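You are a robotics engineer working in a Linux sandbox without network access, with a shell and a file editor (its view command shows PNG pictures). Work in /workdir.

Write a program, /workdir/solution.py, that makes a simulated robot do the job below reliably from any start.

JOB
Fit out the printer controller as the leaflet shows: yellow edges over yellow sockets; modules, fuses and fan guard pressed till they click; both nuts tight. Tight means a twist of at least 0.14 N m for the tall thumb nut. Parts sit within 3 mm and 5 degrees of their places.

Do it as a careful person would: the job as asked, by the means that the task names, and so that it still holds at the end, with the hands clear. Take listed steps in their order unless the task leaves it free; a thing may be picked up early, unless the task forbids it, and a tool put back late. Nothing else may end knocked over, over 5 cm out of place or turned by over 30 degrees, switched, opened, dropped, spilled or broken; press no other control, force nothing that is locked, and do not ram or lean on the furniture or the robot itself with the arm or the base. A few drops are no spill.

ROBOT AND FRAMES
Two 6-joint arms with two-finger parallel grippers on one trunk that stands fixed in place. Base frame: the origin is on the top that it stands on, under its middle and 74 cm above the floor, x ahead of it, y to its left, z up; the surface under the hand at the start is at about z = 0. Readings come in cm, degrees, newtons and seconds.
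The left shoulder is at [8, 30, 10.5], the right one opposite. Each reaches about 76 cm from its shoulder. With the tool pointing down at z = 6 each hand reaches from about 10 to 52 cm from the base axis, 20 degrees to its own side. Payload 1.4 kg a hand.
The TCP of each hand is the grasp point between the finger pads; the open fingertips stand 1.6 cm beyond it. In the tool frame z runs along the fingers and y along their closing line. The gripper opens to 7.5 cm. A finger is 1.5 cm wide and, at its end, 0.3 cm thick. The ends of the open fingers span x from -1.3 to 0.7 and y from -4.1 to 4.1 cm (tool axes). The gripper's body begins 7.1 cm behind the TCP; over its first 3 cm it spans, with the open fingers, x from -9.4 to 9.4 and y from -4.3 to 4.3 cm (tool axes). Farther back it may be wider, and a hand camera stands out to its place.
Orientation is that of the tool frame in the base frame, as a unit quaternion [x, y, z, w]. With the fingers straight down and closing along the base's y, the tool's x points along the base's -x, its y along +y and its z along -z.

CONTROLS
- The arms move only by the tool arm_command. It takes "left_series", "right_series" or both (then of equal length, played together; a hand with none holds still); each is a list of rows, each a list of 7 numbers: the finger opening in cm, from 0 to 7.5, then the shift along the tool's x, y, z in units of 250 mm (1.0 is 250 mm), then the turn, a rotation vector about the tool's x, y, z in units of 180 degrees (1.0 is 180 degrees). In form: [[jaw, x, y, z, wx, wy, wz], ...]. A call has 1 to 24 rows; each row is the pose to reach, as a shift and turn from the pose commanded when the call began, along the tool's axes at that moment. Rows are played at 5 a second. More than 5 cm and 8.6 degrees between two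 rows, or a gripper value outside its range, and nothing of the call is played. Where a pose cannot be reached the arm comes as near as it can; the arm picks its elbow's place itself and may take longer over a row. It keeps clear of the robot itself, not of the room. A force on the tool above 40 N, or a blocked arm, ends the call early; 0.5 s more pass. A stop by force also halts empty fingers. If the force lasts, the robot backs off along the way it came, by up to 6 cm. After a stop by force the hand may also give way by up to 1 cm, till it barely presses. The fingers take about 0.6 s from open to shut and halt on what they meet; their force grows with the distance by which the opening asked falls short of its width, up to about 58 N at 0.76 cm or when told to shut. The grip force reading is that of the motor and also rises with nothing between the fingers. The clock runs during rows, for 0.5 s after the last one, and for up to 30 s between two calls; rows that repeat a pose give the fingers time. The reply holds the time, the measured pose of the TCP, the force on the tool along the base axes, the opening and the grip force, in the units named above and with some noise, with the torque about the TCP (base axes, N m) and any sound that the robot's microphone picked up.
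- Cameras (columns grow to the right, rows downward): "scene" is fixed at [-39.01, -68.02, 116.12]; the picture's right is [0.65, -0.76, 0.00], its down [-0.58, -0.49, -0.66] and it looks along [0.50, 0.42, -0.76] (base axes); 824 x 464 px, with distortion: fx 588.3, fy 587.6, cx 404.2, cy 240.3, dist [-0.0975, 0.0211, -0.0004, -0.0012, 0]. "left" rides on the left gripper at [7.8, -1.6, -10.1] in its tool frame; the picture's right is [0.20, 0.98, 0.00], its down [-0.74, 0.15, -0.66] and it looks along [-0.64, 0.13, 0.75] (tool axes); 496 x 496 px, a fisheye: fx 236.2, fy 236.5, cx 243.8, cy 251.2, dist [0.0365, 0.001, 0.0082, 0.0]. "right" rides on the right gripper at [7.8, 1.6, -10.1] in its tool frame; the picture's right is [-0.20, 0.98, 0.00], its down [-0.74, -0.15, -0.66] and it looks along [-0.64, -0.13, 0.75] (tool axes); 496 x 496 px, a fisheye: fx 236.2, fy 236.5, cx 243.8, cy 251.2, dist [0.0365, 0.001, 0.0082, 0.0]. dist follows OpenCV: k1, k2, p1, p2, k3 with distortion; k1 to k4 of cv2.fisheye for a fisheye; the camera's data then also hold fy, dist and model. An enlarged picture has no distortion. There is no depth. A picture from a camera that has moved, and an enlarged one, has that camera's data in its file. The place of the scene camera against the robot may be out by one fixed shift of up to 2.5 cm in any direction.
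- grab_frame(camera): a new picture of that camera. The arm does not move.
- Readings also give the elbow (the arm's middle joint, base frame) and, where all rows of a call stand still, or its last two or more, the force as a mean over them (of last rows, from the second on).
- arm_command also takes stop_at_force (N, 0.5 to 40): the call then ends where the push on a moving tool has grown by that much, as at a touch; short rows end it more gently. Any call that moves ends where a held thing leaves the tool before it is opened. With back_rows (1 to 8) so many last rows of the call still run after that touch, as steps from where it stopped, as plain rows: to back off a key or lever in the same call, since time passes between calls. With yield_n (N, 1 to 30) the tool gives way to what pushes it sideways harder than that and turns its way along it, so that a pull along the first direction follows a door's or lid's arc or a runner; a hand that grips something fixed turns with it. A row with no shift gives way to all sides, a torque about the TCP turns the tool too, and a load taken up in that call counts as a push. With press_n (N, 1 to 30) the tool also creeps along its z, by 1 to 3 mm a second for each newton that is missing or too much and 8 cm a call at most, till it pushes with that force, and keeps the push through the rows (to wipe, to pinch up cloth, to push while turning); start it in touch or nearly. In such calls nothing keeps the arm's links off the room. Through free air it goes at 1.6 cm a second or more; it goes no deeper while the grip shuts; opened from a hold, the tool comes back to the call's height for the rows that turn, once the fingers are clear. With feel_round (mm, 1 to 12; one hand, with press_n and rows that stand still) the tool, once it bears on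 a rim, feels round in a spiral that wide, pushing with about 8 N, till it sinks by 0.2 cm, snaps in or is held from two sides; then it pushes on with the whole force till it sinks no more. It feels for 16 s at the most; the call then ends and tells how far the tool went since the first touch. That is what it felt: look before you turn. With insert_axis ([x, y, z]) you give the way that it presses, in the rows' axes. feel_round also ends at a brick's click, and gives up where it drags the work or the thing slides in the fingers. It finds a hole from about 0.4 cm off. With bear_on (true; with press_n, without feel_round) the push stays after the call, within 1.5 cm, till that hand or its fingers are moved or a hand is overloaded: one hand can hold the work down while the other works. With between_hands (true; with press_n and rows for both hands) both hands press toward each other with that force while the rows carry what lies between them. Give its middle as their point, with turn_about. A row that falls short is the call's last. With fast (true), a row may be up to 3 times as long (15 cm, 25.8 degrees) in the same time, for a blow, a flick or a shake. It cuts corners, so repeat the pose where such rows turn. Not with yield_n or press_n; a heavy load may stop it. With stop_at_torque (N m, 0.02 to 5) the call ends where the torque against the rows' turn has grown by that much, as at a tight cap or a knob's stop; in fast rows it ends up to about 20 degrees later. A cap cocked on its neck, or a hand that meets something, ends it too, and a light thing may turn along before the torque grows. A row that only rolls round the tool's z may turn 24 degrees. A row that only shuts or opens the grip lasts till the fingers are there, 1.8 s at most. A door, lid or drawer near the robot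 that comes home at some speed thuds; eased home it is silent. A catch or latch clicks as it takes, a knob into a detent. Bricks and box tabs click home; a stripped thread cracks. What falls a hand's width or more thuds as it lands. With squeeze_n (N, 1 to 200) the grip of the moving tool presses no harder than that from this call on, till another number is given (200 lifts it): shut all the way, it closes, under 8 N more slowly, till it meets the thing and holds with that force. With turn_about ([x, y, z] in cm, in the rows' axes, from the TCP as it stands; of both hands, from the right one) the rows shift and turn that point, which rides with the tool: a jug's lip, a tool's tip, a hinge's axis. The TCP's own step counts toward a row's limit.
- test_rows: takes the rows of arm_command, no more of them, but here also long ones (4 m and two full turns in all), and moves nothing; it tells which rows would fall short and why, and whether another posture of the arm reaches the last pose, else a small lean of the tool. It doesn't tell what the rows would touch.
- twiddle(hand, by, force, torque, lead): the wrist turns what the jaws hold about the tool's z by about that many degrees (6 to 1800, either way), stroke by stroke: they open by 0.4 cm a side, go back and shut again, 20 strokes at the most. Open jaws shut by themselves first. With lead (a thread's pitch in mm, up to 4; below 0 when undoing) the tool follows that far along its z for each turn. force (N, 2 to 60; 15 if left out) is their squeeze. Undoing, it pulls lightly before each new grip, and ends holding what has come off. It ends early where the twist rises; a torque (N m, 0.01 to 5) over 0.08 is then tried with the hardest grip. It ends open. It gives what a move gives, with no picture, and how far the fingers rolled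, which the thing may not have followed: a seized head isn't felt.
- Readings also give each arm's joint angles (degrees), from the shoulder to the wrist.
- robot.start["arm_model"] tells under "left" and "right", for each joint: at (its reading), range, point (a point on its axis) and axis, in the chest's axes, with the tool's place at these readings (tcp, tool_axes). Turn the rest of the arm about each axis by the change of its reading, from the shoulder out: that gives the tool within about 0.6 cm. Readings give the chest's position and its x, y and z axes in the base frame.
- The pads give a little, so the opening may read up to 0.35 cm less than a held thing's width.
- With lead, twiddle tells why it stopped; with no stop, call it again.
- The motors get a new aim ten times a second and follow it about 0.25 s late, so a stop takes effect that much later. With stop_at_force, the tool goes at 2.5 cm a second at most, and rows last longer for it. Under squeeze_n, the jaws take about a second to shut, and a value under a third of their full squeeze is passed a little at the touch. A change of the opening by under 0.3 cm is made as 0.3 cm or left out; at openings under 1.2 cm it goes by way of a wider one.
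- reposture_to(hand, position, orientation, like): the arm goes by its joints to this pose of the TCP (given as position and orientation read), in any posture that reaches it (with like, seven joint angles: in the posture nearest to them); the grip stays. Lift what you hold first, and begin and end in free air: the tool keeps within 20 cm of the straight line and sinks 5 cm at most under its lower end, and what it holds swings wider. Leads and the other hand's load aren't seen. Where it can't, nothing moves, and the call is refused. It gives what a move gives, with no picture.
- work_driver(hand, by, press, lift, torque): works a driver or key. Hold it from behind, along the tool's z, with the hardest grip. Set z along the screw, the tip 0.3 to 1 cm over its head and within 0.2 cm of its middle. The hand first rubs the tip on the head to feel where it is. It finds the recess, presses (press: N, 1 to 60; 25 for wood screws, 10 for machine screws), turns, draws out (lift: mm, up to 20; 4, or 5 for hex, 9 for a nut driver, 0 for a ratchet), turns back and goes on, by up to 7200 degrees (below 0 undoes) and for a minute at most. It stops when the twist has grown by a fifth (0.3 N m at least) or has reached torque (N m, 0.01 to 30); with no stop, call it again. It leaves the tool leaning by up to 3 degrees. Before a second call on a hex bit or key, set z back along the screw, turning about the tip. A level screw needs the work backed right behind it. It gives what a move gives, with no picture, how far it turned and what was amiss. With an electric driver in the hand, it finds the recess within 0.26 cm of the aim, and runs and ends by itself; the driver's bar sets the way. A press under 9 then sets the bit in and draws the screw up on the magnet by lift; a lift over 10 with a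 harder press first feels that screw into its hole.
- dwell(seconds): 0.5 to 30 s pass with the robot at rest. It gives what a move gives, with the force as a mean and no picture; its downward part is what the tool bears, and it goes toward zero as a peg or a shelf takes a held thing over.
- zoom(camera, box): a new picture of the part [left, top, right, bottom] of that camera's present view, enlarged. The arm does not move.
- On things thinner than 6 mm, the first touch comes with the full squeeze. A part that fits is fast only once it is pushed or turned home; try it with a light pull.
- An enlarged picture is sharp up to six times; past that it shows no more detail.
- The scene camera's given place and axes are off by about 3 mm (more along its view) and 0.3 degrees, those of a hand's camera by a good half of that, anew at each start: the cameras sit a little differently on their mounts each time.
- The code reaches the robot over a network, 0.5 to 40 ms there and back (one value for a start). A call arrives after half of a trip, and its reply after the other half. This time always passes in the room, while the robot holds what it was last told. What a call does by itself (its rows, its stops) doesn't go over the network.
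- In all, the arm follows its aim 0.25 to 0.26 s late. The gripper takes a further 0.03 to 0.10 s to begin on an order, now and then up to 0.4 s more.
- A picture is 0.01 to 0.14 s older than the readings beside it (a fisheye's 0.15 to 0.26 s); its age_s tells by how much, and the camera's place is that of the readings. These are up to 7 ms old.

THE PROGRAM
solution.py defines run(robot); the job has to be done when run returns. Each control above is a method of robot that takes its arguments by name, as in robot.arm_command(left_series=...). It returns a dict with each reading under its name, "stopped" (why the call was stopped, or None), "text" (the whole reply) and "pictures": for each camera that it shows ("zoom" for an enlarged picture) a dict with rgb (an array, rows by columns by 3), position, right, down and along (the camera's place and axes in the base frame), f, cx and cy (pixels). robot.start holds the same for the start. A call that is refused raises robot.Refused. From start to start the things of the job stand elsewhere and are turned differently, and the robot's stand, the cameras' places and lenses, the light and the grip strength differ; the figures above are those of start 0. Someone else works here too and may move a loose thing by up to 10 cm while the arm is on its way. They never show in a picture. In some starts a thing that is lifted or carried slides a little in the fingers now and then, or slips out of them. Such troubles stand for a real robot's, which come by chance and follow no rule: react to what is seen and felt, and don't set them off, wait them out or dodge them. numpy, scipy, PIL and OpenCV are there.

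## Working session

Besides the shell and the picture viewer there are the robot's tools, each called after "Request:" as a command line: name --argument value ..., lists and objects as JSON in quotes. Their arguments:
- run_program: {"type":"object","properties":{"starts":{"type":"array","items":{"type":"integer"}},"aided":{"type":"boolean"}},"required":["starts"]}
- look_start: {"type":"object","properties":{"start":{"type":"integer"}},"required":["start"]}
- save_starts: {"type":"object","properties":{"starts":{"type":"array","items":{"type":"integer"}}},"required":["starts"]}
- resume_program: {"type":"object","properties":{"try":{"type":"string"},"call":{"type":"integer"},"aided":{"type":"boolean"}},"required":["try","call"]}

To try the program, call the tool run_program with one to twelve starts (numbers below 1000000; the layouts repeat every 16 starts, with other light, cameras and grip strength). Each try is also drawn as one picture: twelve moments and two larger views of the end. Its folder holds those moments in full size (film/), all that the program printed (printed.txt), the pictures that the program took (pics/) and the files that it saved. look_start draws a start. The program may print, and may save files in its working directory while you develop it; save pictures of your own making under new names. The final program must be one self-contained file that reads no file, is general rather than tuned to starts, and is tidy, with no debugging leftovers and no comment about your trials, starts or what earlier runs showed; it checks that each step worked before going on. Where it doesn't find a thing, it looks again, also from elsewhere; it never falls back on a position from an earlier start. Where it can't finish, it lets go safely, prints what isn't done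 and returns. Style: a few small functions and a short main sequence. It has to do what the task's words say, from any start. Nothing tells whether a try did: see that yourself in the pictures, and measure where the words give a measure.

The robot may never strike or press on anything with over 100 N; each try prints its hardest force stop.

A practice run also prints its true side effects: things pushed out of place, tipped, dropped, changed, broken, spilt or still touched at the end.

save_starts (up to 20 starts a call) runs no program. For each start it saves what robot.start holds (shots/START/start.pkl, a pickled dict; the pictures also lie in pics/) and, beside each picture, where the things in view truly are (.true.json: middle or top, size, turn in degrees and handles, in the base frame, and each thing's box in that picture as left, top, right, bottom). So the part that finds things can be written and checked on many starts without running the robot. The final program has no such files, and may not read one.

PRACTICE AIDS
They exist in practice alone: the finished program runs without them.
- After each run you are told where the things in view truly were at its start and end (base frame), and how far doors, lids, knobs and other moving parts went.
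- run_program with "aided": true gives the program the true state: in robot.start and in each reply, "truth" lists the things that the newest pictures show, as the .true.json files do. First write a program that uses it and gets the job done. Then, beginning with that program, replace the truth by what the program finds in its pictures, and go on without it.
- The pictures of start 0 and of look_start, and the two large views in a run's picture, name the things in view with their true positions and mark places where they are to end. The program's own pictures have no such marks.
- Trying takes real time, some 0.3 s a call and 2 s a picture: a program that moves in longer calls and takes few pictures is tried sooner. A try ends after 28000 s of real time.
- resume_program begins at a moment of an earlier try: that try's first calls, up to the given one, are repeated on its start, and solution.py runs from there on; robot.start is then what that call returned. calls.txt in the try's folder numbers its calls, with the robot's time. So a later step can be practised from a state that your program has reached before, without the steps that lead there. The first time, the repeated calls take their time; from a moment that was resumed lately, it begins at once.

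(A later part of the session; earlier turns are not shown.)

View /workdir/pics/scenes0.png

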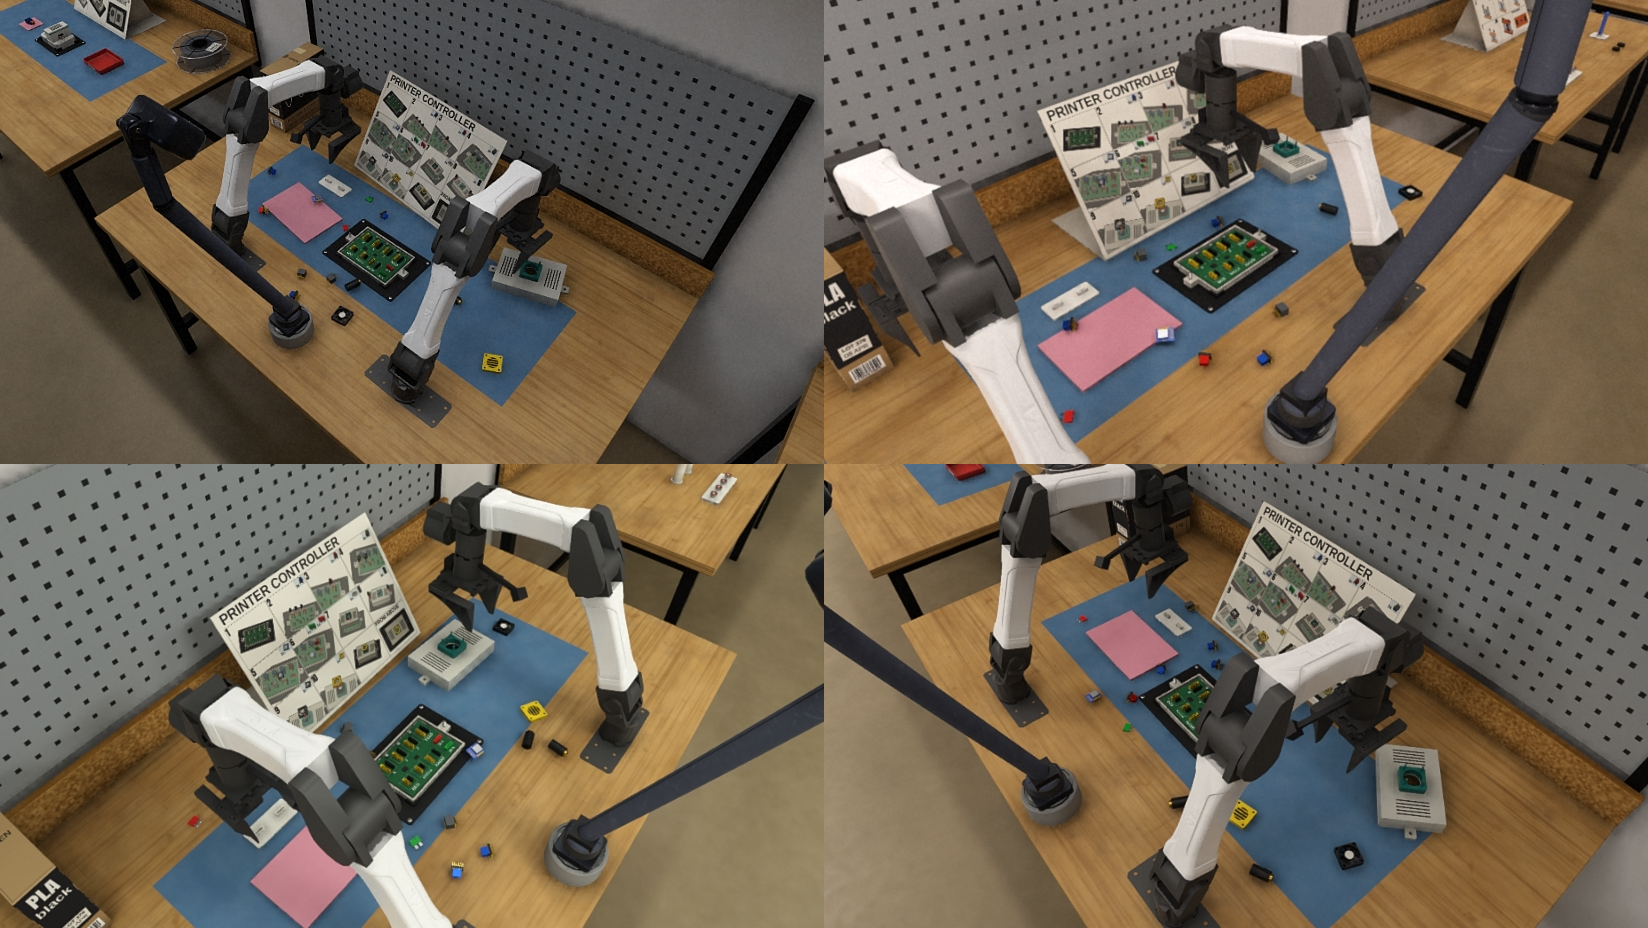

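View /workdir/pics/scenes1.png

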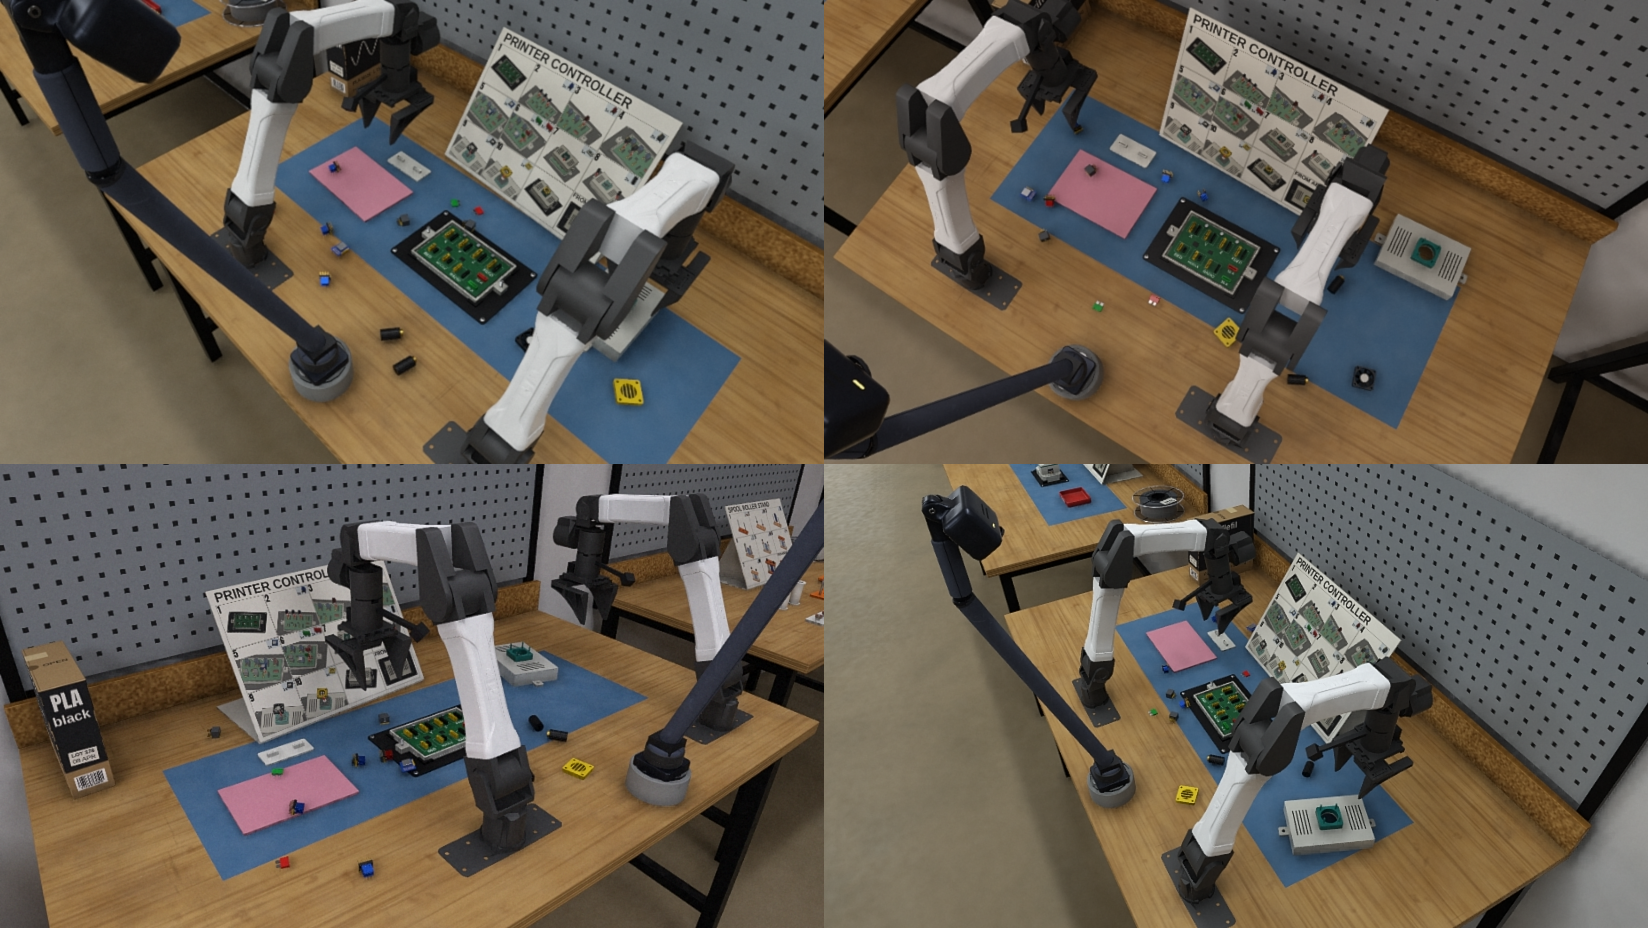

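View /workdir/pics/scenes2.png

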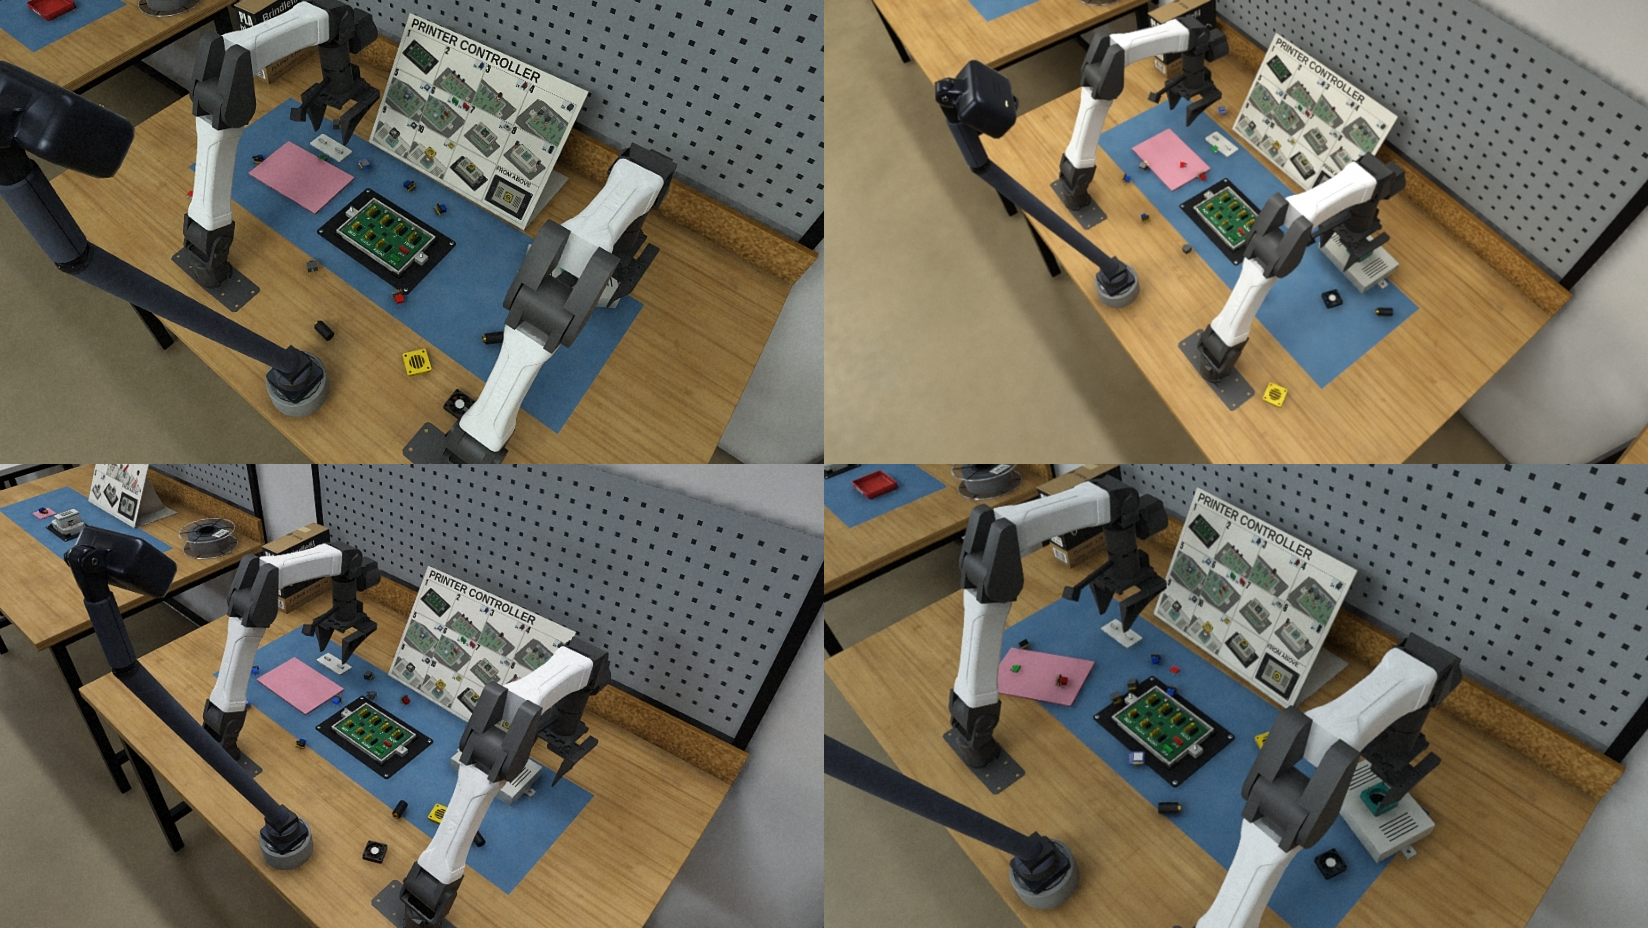

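View /workdir/pics/scenes3.png

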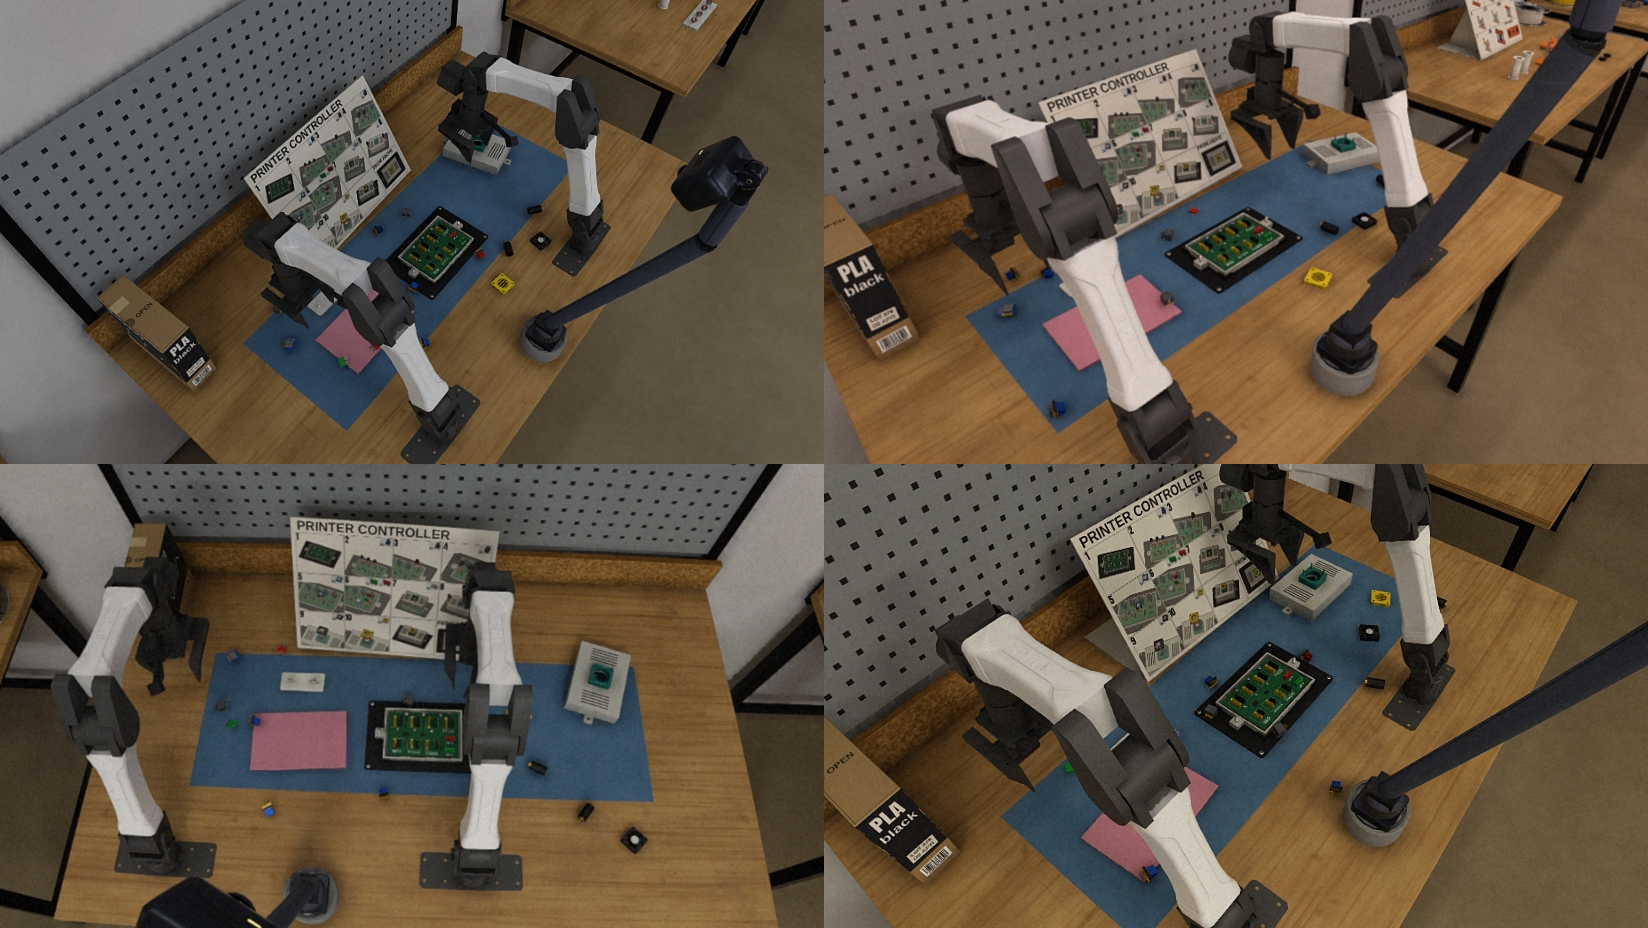

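```bash
cd /workdir; python3 - <<'E'
import pickle
import numpy as np
np.set_printoptions(precision=2,suppress=True,linewidth=200)
for s in range(16):
    d=pickle.load(open(f'shots/{s}/start.pkl','rb'))
    p=d['pictures']['scene']; l=d['pictures']['left']; r=d['pictures']['right']
    print(s,p['position'],p['along'],p['f'],p['rgb'].shape,'| L',l['f'],l['cx'],l['cy'],l['dist'],l['rgb'].shape,'R',r['f'],d['left_position'],d['right_position'],d['chest position'], d['arm_model']['left']['point'][0])
E
```

```text
0 [-39.01 -68.02 116.12] [ 0.5   0.42 -0.76] 588.3 (464, 824, 3) | L 236.2 243.8 251.2 [0.04 0.   0.01 0.  ] (496, 496, 3) R 236.2 [39.94, 29.64, 12.11] [39.97, -29.65, 13.07] [-0.01, -0.03, 10.5] [6.0, 30.0, -4.09]
1 [-27.32  41.01  69.3 ] [ 0.56 -0.57 -0.61] 586.9 (464, 824, 3) | L 236.2 243.8 251.2 [0.04 0.   0.01 0.  ] (496, 496, 3) R 236.2 [40.0, 29.68, 13.18] [39.92, -29.67, 13.08] [0.0, -0.0, 10.51] [6.0, 30.0, -4.09]
2 [-4.62 53.04 91.8 ] [ 0.4  -0.51 -0.76] 588.3 (464, 824, 3) | L 236.2 243.8 251.2 [0.04 0.   0.01 0.  ] (496, 496, 3) R 236.2 [40.0, 29.59, 11.57] [39.94, -29.67, 13.07] [0.0, -0.0, 10.51] [6.0, 30.0, -4.09]
3 [ -8.54 -60.89  86.95] [ 0.41  0.51 -0.75] 557.1 (464, 824, 3) | L 236.2 243.8 251.2 [0.04 0.   0.01 0.  ] (496, 496, 3) R 236.2 [39.94, 29.64, 13.01] [39.97, -29.71, 13.08] [-0.0, -0.02, 10.52] [6.0, 30.0, -4.09]
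4 [-22.71 -43.45  85.17] [ 0.46  0.48 -0.75] 588.3 (464, 824, 3) | L 236.2 243.8 251.2 [0.04 0.   0.01 0.  ] (496, 496, 3) R 236.2 [39.97, 29.66, 12.19] [40.01, -29.66, 13.1] [-0.0, -0.0, 10.51] [6.0, 30.0, -4.09]
5 [  2.35 -32.46 112.83] [ 0.3   0.17 -0.94] 588.3 (464, 824, 3) | L 236.2 243.8 251.2 [0.04 0.   0.01 0.  ] (496, 496, 3) R 236.2 [39.98, 29.66, 13.03] [39.94, -29.7, 13.05] [0.01, -0.0, 10.49] [6.0, 30.0, -4.09]
6 [-41.02  79.79  58.22] [ 0.72 -0.5  -0.47] 588.3 (464, 824, 3) | L 236.2 243.8 251.2 [0.04 0.   0.01 0.  ] (496, 496, 3) R 236.2 [39.94, 29.64, 13.32] [39.99, -29.68, 13.08] [0.01, -0.01, 10.5] [6.0, 30.0, -4.09]
7 [-15.36 -83.4  101.12] [ 0.34  0.64 -0.69] 588.3 (464, 824, 3) | L 236.2 243.8 251.2 [0.04 0.   0.01 0.  ] (496, 496, 3) R 236.2 [39.71, 29.69, 13.17] [39.94, -29.69, 13.08] [-0.01, 0.01, 10.49] [6.0, 30.0, -4.09]
8 [-20.14 -39.52  92.44] [ 0.48  0.39 -0.78] 588.3 (464, 824, 3) | L 236.2 243.8 251.2 [0.04 0.   0.01 0.  ] (496, 496, 3) R 236.2 [39.93, 29.67, 13.5] [39.95, -29.7, 13.05] [-0.01, 0.0, 10.51] [6.0, 30.0, -4.09]
9 [-23.65 -71.36 119.99] [ 0.36  0.45 -0.82] 588.3 (464, 824, 3) | L 236.2 243.8 251.2 [0.04 0.   0.01 0.  ] (496, 496, 3) R 236.2 [39.93, 29.65, 11.92] [39.93, -29.64, 13.1] [-0.0, -0.0, 10.5] [6.0, 30.0, -4.09]
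10 [-33.54 -62.42  96.63] [ 0.55  0.51 -0.67] 588.3 (464, 824, 3) | L 236.2 243.8 251.2 [0.04 0.   0.01 0.  ] (496, 496, 3) R 236.2 [39.95, 29.62, 11.2] [39.97, -29.65, 13.06] [0.0, -0.0, 10.51] [6.0, 30.0, -4.09]
11 [ -9.31 -48.59  86.6 ] [ 0.48  0.46 -0.75] 588.3 (464, 824, 3) | L 236.2 243.8 251.2 [0.04 0.   0.01 0.  ] (496, 496, 3) R 236.2 [39.95, 29.61, 13.06] [39.93, -29.7, 13.08] [0.01, -0.01, 10.49] [6.0, 30.0, -4.09]
12 [-10.81  63.86 120.24] [ 0.36 -0.44 -0.82] 588.3 (464, 824, 3) | L 236.2 243.8 251.2 [0.04 0.   0.01 0.  ] (496, 496, 3) R 236.2 [39.97, 29.66, 11.43] [39.77, -29.69, 12.96] [0.02, 0.01, 10.51] [6.0, 30.0, -4.09]
13 [-26.44  50.36  65.8 ] [ 0.57 -0.55 -0.61] 541.1 (464, 824, 3) | L 236.2 243.8 251.2 [0.04 0.   0.01 0.  ] (496, 496, 3) R 236.2 [39.98, 29.69, 13.01] [39.95, -29.63, 13.07] [0.0, 0.01, 10.49] [6.0, 30.0, -4.09]
14 [-14.47 -16.74 113.17] [ 0.43  0.02 -0.9 ] 588.3 (464, 824, 3) | L 236.2 243.8 251.2 [0.04 0.   0.01 0.  ] (496, 496, 3) R 236.2 [39.97, 29.63, 12.75] [40.0, -29.65, 13.05] [0.0, -0.0, 10.51] [6.0, 30.0, -4.09]
15 [-5.79 45.84 80.03] [ 0.38 -0.48 -0.79] 542.1 (464, 824, 3) | L 236.2 243.8 251.2 [0.04 0.   0.01 0.  ] (496, 496, 3) R 236.2 [39.93, 29.66, 13.55] [39.94, -29.7, 13.04] [0.01, 0.0, 10.5] [6.0, 30.0, -4.09]
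```

```bash
mkdir -p /workdir/dev; cd /workdir; cat > dev/ex.py <<'E'
import numpy as np, pickle, time, os
from scipy.spatial.transform import Rotation as Rot
np.set_printoptions(precision=3,suppress=True,linewidth=200)
CAMP={'left':np.array([7.8,-1.6,-10.1]),'right':np.array([7.8,1.6,-10.1])}
def Rdown(yaw=0,tilt=0,side=0):
    # yaw about base z; tilt>0 points tool outward (+x), side about x
    return Rot.from_euler('z',yaw,degrees=True).as_matrix()@Rot.from_euler('y',-tilt,degrees=True).as_matrix()@Rot.from_euler('x',side,degrees=True).as_matrix()@np.diag([-1.,1,-1])
def proj(pic,P):
    d=np.asarray(P)-pic['position']; c=np.array([d@pic['right'],d@pic['down'],d@pic['along']])
    r=np.hypot(c[0],c[1]); th=np.arctan2(r,c[2]); k=[0.0365,0.001,0.0082]
    td=th*(1+k[0]*th**2+k[1]*th**4+k[2]*th**6)
    return np.array([243.8+236.2*td*c[0]/r,251.2+236.5*td*c[1]/r])
class X:
    def __init__(s,robot):
        s.r=robot; s.log=[]; s.last=robot.start; s.t0=time.time()
    def call(s,name,**k):
        t=time.time()
        try: r=getattr(s.r,name)(**k)
        except s.r.Refused as e:
            print('REFUSED',name,e); return None
        d={a:b for a,b in r.items() if a!='pictures'}
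        d['pics']={c:{a:b for a,b in p.items() if a!='rgb'} for c,p in r.get('pictures',{}).items()}
        s.log.append((name,k,d,time.time()-t))
        if 'left_position' in r: s.last=r
        return r
    def go(s,h,p,R):
        r=s.call('reposture_to',hand=h,position=[float(v) for v in p],orientation=[float(v) for v in Rot.from_matrix(R).as_quat()])
        if r: print(len(s.log),'go',h,np.array(p),'->',r[h+'_position'],r[h+'_joint angles'],r['t'],r['stopped'],round(s.log[-1][3],2))
        return r
    def zoom(s,h,P,z):
        T=Rot.from_quat(s.last[h+'_orientation']).as_matrix(); sg=1 if h=='left' else -1
        pic=dict(position=np.array(s.last[h+'_position'])+T@CAMP[h],right=T@[.2*sg,.98,0],down=T@[-.74,.15*sg,-.66],along=T@[-.64,.13*sg,.75])
        u=proj(pic,P); w=248/z
        r=s.call('zoom',camera=h,box=[int(u[0]-w),int(u[1]-w),int(u[0]+w),int(u[1]+w)])
        if r: print(len(s.log),'zoom',u,r['text'][:12],round(s.log[-1][3],2))
        return r
    def save(s):
        pickle.dump(s.log,open('log.pkl','wb')); print('real',time.time()-s.t0, os.getcwd())
E
cat > solution.py <<'E'
import sys; sys.path.insert(0,'/workdir/dev')
from ex import *
def run(robot):
    x=X(robot)
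    x.go('left',[36,8,22],Rdown(-30,20))
    x.call('grab_frame',camera='left')
    for y in (12,0,-10):
        for z,xx in ((19,63),(10,59),(3,56)):
            x.zoom('left',[xx,y,z],5)
    x.go('left',[40,2,8],Rdown(0,-15))
    x.call('grab_frame',camera='left')
    x.zoom('left',[29,0,1],1.3)
    x.go('right',[36,-22,14],Rdown(60,30))
    x.call('grab_frame',camera='right')
    x.zoom('right',[40,2,12],2)
    x.save()
E
```

```text
(no output)
```

Request:
run_program --starts '[0]' --aided true

```text
start 0: the program ran to its end; ended at 2 s after 17 calls; force stops 0; side effects: none; picture: runs/003_start0/film.png
truly, at the start (base frame, cm): controller lid middle [48.5, -33.7, 3.1], turned 110.0 degrees; cooling fan middle [10.4, -6.1, 0.5], turned -170.0 degrees; axis driver middle [7.0, 6.8, 0.7], turned 106.0 degrees; axis driver middle [41.2, 8.3, 0.7], turned -105.0 degrees; axis driver middle [33.0, 45.3, 0.7], turned -69.0 degrees; feed driver middle [20.9, 34.7, 1.0], turned -177.0 degrees; heater relay middle [16.8, 3.7, 0.8], turned -5.0 degrees; heater relay middle [12.5, 10.3, 0.8], turned -154.0 degrees; radio module middle [33.5, 26.2, 1.4], turned 63.0 degrees; red fuse middle [31.4, 13.0, 0.4], turned -129.0 degrees; green fuse middle [43.6, 15.7, 0.2], turned -80.0 degrees; fan guard middle [23.1, -40.4, 0.4], turned -151.0 degrees; tall thumb nut middle [18.5, -1.9, 1.0], turned 164.0 degrees; tall thumb nut middle [31.3, -23.3, 1.0], turned 96.0 degrees; fuse holder middle [41.0, 27.0, 0.6], turned -90.0 degrees; parts pad middle [27.7, 26.6, 0.3], turned -96.0 degrees
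truly, at the end (base frame, cm): controller lid middle [48.5, -33.7, 3.1], turned 110.0 degrees; cooling fan middle [10.4, -6.1, 0.5], turned -170.0 degrees; axis driver middle [7.0, 6.8, 0.7], turned 106.0 degrees; axis driver middle [41.2, 8.3, 0.7], turned -105.0 degrees; axis driver middle [33.0, 45.3, 0.7], turned -69.0 degrees; feed driver middle [20.9, 34.7, 1.0], turned -177.0 degrees; heater relay middle [16.8, 3.7, 0.8], turned -5.0 degrees; heater relay middle [12.5, 10.3, 0.8], turned -154.0 degrees; radio module middle [33.5, 26.2, 1.4], turned 63.0 degrees; red fuse middle [31.4, 13.0, 0.4], turned -129.0 degrees; green fuse middle [43.6, 15.7, 0.2], turned -80.0 degrees; fan guard middle [23.1, -40.4, 0.4], turned -151.0 degrees; tall thumb nut middle [18.5, -1.9, 1.0], turned 164.0 degrees; tall thumb nut middle [31.3, -23.3, 1.0], turned 96.0 degrees; leaflet middle [58.0, 6.8, 13.3], turned -96.0 degrees; fuse holder middle [41.0, 27.0, 0.6], turned -90.0 degrees
1 go left [36  8 22] -> [36.1, 7.69, 21.83] [36.6, 18.4, 0.0, 61.1, 80.4, 91.6, 5.5] 1.2 None 0.8
3 zoom [330.617 311.993] 3.95 times;  0.65
4 zoom [325.502 248.624] 4.29 times;  0.57
5 zoom [319.515 201.848] 4.14 times;  0.61
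6 zoom [256.863 315.596] 4.46 times;  0.55
7 zoom [252.62  256.492] 4.80 times;  0.59
8 zoom [249.433 212.483] 4.68 times;  0.56
9 zoom [204.107 315.906] 4.38 times;  0.61
10 zoom [200.594 261.89 ] 4.65 times;  0.62
11 zoom [199.116 221.365] 4.60 times;  0.59
REFUSED reposture_to it found no way there; nothing moved
REFUSED zoom -20 is not a number from 0 to 496
13 go right [ 36 -22  14] -> [35.13, -22.41, 13.77] [8.5, -3.4, 0.0, 105.5, 60.3, 68.5, -44.7] 2.4 None 0.73
15 zoom [330.371 279.576] 1.33 times;  1.2
real 11.46530556678772 /workdir/runs/003_start0
```

```bash
cd /workdir; cat > dev/mont.py <<'E'
import sys
from PIL import Image, ImageDraw
def mont(files,out,cols=3,size=496):
    n=len(files); rows=(n+cols-1)//cols
    W=Image.new('RGB',(cols*size,rows*size))
    for i,f in enumerate(files):
        im=Image.open(f).convert('RGB'); s=size/max(im.size); im=im.resize((int(im.size[0]*s),int(im.size[1]*s)),Image.LANCZOS)
        ImageDraw.Draw(im).text((2,2),f.split('/')[-1],fill=(255,255,0))
        W.paste(im,((i%cols)*size,(i//cols)*size))
    W.save(out)
if __name__=='__main__':
    mont(sys.argv[4:],sys.argv[1],int(sys.argv[2]),int(sys.argv[3]))
E
ls runs/003_start0/pics; python3 dev/mont.py pics/m.png 3 496 runs/003_start0/pics/00[2-9]_zoom.png runs/003_start0/pics/010_zoom.png
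```

```text
000_left.json
000_left.png
000_right.json
000_right.png
000_scene.json
000_scene.png
002_left.json
002_left.png
003_zoom.json
003_zoom.png
004_zoom.json
004_zoom.png
005_zoom.json
005_zoom.png
006_zoom.json
006_zoom.png
007_zoom.json
007_zoom.png
008_zoom.json
008_zoom.png
009_zoom.json
009_zoom.png
010_zoom.json
010_zoom.png
011_zoom.json
011_zoom.png
013_left.json
013_left.png
015_right.json
015_right.png
016_zoom.json
016_zoom.png
```

View /workdir/pics/m.png

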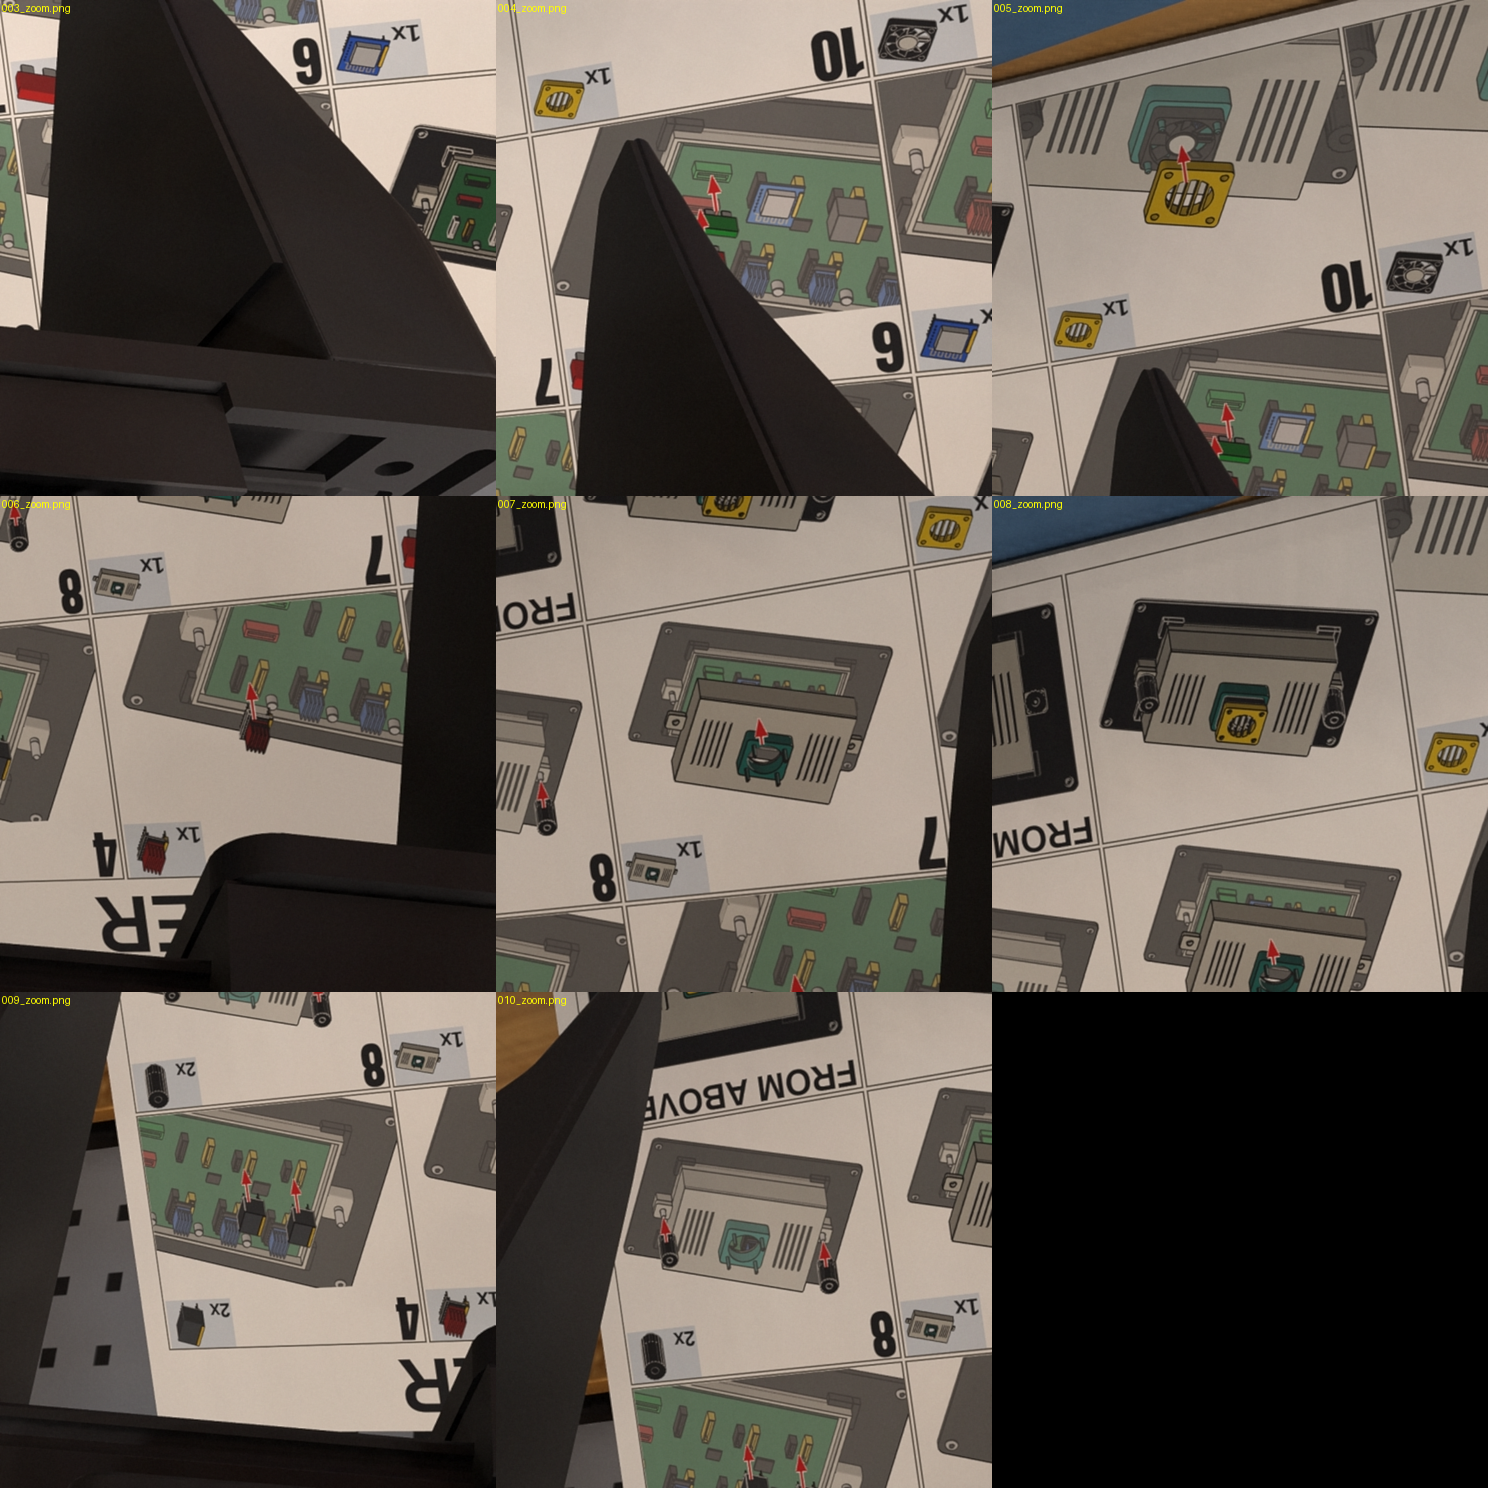

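```bash
cd /workdir; cat >> dev/ex.py <<'E'
class Kin:
    def __init__(s,start,h):
        m=start['arm_model'][h]; idx=[0,1,3,4,5,6]; c=np.array([0,0,10.5])
        s.q0=np.radians(np.array(m['at'])[idx]); s.lim=np.radians(np.array(m['range'])[idx])
        s.pt=np.array(m['point'])[idx]+c; ax=np.array(m['axis'])[idx]; s.ax=ax/np.linalg.norm(ax,axis=1)[:,None]
        s.p0=np.array(m['tcp'])+c; s.R0=Rot.from_matrix(np.array(m['tool_axes']).T).as_matrix()
    def fk(s,q,jac=False):
        R=np.eye(3); t=np.zeros(3); A=[];P=[]
        for i in range(6):
            A.append(R@s.ax[i]); P.append(R@s.pt[i]+t)
            Ri=Rot.from_rotvec(s.ax[i]*(q[i]-s.q0[i])).as_matrix()
            t=t+R@(s.pt[i]-Ri@s.pt[i]); R=R@Ri
        p=R@s.p0+t; R=R@s.R0
        if not jac: return p,R
        A=np.array(A);P=np.array(P)
        return p,R,np.vstack([np.cross(A,p-P).T,A.T]),P
    def ik(s,p,R,q=None):
        q=s.q0.copy() if q is None else q.copy()
        for it in range(100):
            pp,RR,J,_=s.fk(q,True)
            e=np.r_[p-pp,20*Rot.from_matrix(R@RR.T).as_rotvec()]; J[3:]*=20
            if np.linalg.norm(e)<1e-3: return q
            dq=np.linalg.solve(J.T@J+1.0*np.eye(6),J.T@e); dq*=min(1,.4/abs(dq).max())
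            q=np.clip(q+dq,s.lim[:,0],s.lim[:,1])
        return None
def qof(r,h): return np.radians(np.array(r[h+'_joint angles'])[[0,1,3,4,5,6]])
E
python3 - <<'E'
import sys; sys.path.insert(0,'dev')
from ex import *
st=pickle.load(open('shots/0/start.pkl','rb'))
log=pickle.load(open('runs/003_start0/log.pkl','rb'))
for h in ('left','right'):
    K=Kin(st,h)
    for n,k,d,t in log:
        if h+'_position' in d:
            p,R=K.fk(qof(d,h)); print(h,p-d[h+'_position'],np.degrees(Rot.from_matrix(R@Rot.from_quat(d[h+'_orientation']).as_matrix().T).as_rotvec()))
            if k.get('hand')==h:
                print('   cmd q - q',np.degrees(K.ik(np.array(k['position']),Rot.from_quat(k['orientation']).as_matrix())-qof(d,h)), d[h+'_contact_force'],d[h+'_moment'])
    # canonical
    q=np.array([0,0,np.pi/2,0,np.pi/2,0]); p,R,J,P=K.fk(q,True); print(p,'\n',R,'\n',P,'\n',J[3:].T)
print(log[0][2]['text']); print(log[0][2]['truth'])
E
python3 dev/mont.py pics/m.png 3 496 runs/003_start0/pics/002_left.png runs/003_start0/pics/015_right.png runs/003_start0/pics/016_zoom.png
```

```text
left [0.014 0.003 0.007] [-0.099 -0.051 -0.075]
   cmd q - q [-0.068 -0.297 -0.036  0.544  0.633  0.644] [-0.8, 0.0, -1.5] [-0.02, -0.06, -0.03]
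left [ 0.018 -0.02   0.009] [-0.026  0.024  0.024]
[56.532 30.005 38.495] 
 [[-0. -0.  1.]
 [ 0.  1.  0.]
 [-1.  0. -0.]] 
 [[ 6.    30.     6.41 ]
 [ 8.    30.    10.5  ]
 [ 8.002 29.993 36.905]
 [32.503 29.996 42.901]
 [39.902 30.005 46.847]
 [43.433 30.005 42.901]] 
 [[ 0.  0. -1.]
 [-0.  1.  0.]
 [-0.  1.  0.]
 [-0.  1.  0.]
 [ 0.  0.  1.]
 [-1.  0.  0.]]
right [ 0.036  0.008 -0.038] [-0.055 -0.037 -0.041]
right [-0.013  0.017 -0.014] [0.045 0.02  0.015]
   cmd q - q [-0.105 -0.205  0.231 -2.155 -1.572 -2.839] [1.1, -1.0, -0.4] [-0.03, 0.07, 0.0]
[ 56.532 -29.997  38.503] 
 [[-0.  0.  1.]
 [-0.  1. -0.]
 [-1. -0. -0.]] 
 [[  6.    -30.      6.41 ]
 [  8.    -29.999  10.5  ]
 [  7.999 -30.002  36.906]
 [ 32.497 -30.     42.904]
 [ 39.901 -29.999  46.852]
 [ 43.428 -29.997  42.903]] 
 [[ 0.  0.  1.]
 [ 0.  1.  0.]
 [ 0.  1.  0.]
 [ 0.  1.  0.]
 [ 0. -0. -1.]
 [ 1. -0. -0.]]
t: 1.2
left_position: [36.1, 7.69, 21.83]
left_orientation: [0.261, 0.949, -0.049, 0.167]
left_contact_force: [-0.8, 0.0, -1.5]
left_moment: [-0.02, -0.06, -0.03]
left_finger_gap: 7.5
left_grip_force: 0.1
left_joint angles: [36.6, 18.4, 0.0, 61.1, 80.4, 91.6, 5.5]
left_elbow: [14.29, 23.8, 35.52]
right_position: [39.97, -29.65, 13.08]
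right_orientation: [0.004, 1.0, 0.004, 0.004]
right_contact_force: [-0.1, -0.2, -0.1]
right_moment: [0.0, 0.01, -0.02]
right_finger_gap: 7.5
right_grip_force: 0.1
right_joint angles: [0.3, 24.9, 0.0, 72.8, 81.8, 89.6, 0.8]
right_elbow: [19.11, -29.91, 34.5]
chest position: [-0.01, -0.03, 10.5]
chest axes: [[1.0, 0.0, 0.0], [0.0, 1.0, 0.0], [0.0, 0.0, 1.0]]
[{'name': 'controller lid', 'centre': [48.5, -33.7, 3.1], 'size': [20.4, 11.4, 6.2], 'yaw': 110.0, 'tilt': 0, 'foot_top_z': [0.0, 6.2]}, {'name': 'cooling fan', 'centre': [10.4, -6.1, 0.5], 'size': [4.0, 4.0, 1.0], 'yaw': -170.0, 'tilt': 0, 'foot_top_z': [0.0, 1.0]}, {'name': 'axis driver', 'centre': [7.0, 6.8, 0.7], 'size': [1.5, 2.0, 2.3], 'yaw': 106.0, 'tilt': 100, 'foot_top_z': [-0.2, 1.7]}, {'name': 'axis driver', 'centre': [41.2, 8.3, 0.7], 'size': [1.5, 2.0, 2.3], 'yaw': -105.0, 'tilt': 100, 'foot_top_z': [-0.2, 1.7]}, {'name': 'axis driver', 'centre': [33.0, 45.3, 0.7], 'size': [1.5, 2.0, 2.3], 'yaw': -69.0, 'tilt': 100, 'foot_top_z': [-0.2, 1.7]}, {'name': 'feed driver', 'centre': [20.9, 34.7, 1.0], 'size': [1.5, 2.0, 2.3], 'yaw': -177.0, 'tilt': 103, 'foot_top_z': [-0.3, 2.2]}, {'name': 'heater relay', 'centre': [16.8, 3.7, 0.8], 'size': [1.6, 1.9, 2.4], 'yaw': -5.0, 'tilt': 90, 'foot_top_z': [0.0, 1.6]}, {'name': 'heater relay', 'centre': [12.5, 10.3, 0.8], 'size': [1.6, 1.9, 2.4], 'yaw': -154.0, 'tilt': 90, 'foot_top_z': [0.0, 1.6]}, {'name': 'radio module', 'centre': [33.5, 26.2, 1.4], 'size': [2.4, 2.9, 1.5], 'yaw': 63.0, 'tilt': 0, 'foot_top_z': [0.6, 2.1]}, {'name': 'red fuse', 'centre': [31.4, 13.0, 0.4], 'size': [1.9, 0.5, 1.9], 'yaw': -129.0, 'tilt': 97, 'foot_top_z': [0.0, 0.7]}, {'name': 'green fuse', 'centre': [43.6, 15.7, 0.2], 'size': [1.9, 0.5, 1.9], 'yaw': -80.0, 'tilt': 87, 'foot_top_z': [-0.1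, 0.5]}, {'name': 'fan guard', 'centre': [23.1, -40.4, 0.4], 'size': [4.2, 4.2, 0.8], 'yaw': -151.0, 'tilt': 0, 'foot_top_z': [0.0, 0.8]}, {'name': 'tall thumb nut', 'centre': [18.5, -1.9, 1.0], 'size': [1.9, 1.9, 3.8], 'yaw': 164.0, 'tilt': 90, 'foot_top_z': [0.0, 1.9]}, {'name': 'tall thumb nut', 'centre': [31.3, -23.3, 1.0], 'size': [1.9, 1.9, 3.8], 'yaw': 96.0, 'tilt': 90, 'foot_top_z': [0.0, 1.9]}, {'name': 'leaflet', 'centre': [58.0, 6.8, 13.3], 'size': [42.0, 19.3, 26.5], 'yaw': -96.0, 'tilt': 0, 'foot_top_z': [0.0, 26.5]}, {'name': 'fuse holder', 'centre': [41.0, 27.0, 0.6], 'size': [9.6, 4.4, 1.2], 'yaw': -90.0, 'tilt': 0, 'foot_top_z': [0.0, 1.2]}]
```

View /workdir/pics/m.png

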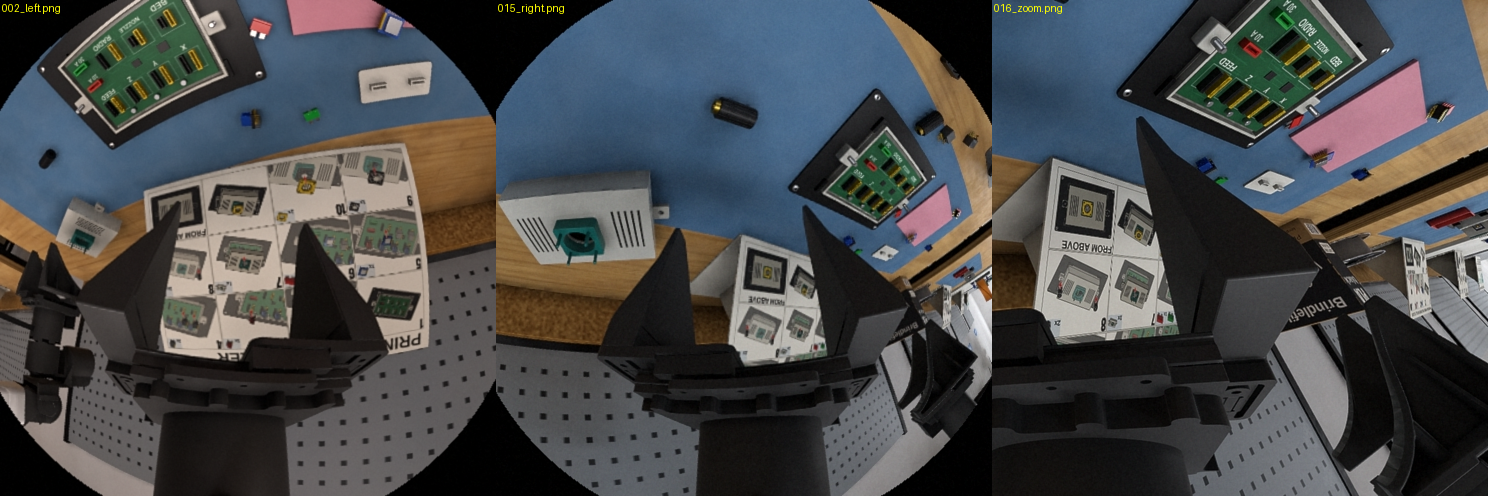

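```bash
cd /workdir; cat >> dev/ex.py <<'E'
def cam_axes(h):
    sg=1 if h=='left' else -1
    return Rot.from_matrix(np.array([[.2*sg,.98,0],[-.74,.15*sg,-.66],[-.64,.13*sg,.75]]).T).as_matrix()
def look_pose(K,h,cam,target,off=10,minz=4,pref=None):
    """tool pose with the camera at cam looking at target (target 'off' degrees above picture centre)"""
    cam=np.array(cam,float); d=np.array(target)-cam; d/=np.linalg.norm(d)
    dt=cam_axes(h)@[0,-np.sin(np.radians(off)),np.cos(np.radians(off))]
    R0=Rot.align_vectors([d],[dt])[0].as_matrix(); best=None
    for a in range(0,360,10):
        R=Rot.from_rotvec(d*np.radians(a)).as_matrix()@R0; p=cam-R@CAMP[h]
        pts=np.array([[0,4,1.6],[0,-4,1.6],[-9.4,4.3,-7.1],[-9.4,-4.3,-7.1],[9.4,4.3,-7.1],[9.4,-4.3,-7.1],[-9,0,-24]])@R.T+p
        if pts[:,2].min()<minz or pts[:,0].max()>55: continue
        q=K.ik(p,R)
        if q is None: continue
        m=np.minimum(q-K.lim[:,0],K.lim[:,1]-q).min()
        if m<0.05: continue
        c=np.abs(q-K.q0).sum() if pref is None else -R[:,2]@pref
        if best is None or c<best[0]: best=(c,p,R)
    return None if best is None else best[1:]
E
cat > solution.py <<'E'
import sys; sys.path.insert(0,'/workdir/dev')
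from ex import *
def run(robot):
    x=X(robot); K={h:Kin(robot.start,h) for h in ('left','right')}
    x.go('right',[38,-14,16],Rdown(0,0))
    for cam in ([35,22,26],[42,22,12],[30,15,10]):
        p,R=look_pose(K['left'],'left',cam,[40,-14,22],off=15)
        x.go('left',p,R)
        x.zoom('left',[40,-14,24],2.2)
        x.zoom('left',[38,-14,18],6)
    x.call('arm_command',right_series=[[0,0,0,0,0,0,0]]*3)
    x.zoom('left',[38,-14,18],6)
    x.zoom('right',[38,-14,16],3)
    x.go('right',[38,-14,16],Rdown(80,0))
    x.zoom('left',[38,-14,18],6)
    x.zoom('left',[40,-14,24],2.2)
    x.call('arm_command',right_series=[[2,0,0,0,0,0,0]]*3)
    x.zoom('left',[38,-14,18],6)
    x.zoom('right',[38,-14,16],3)
    x.save()
E
```

```text
(no output)
```

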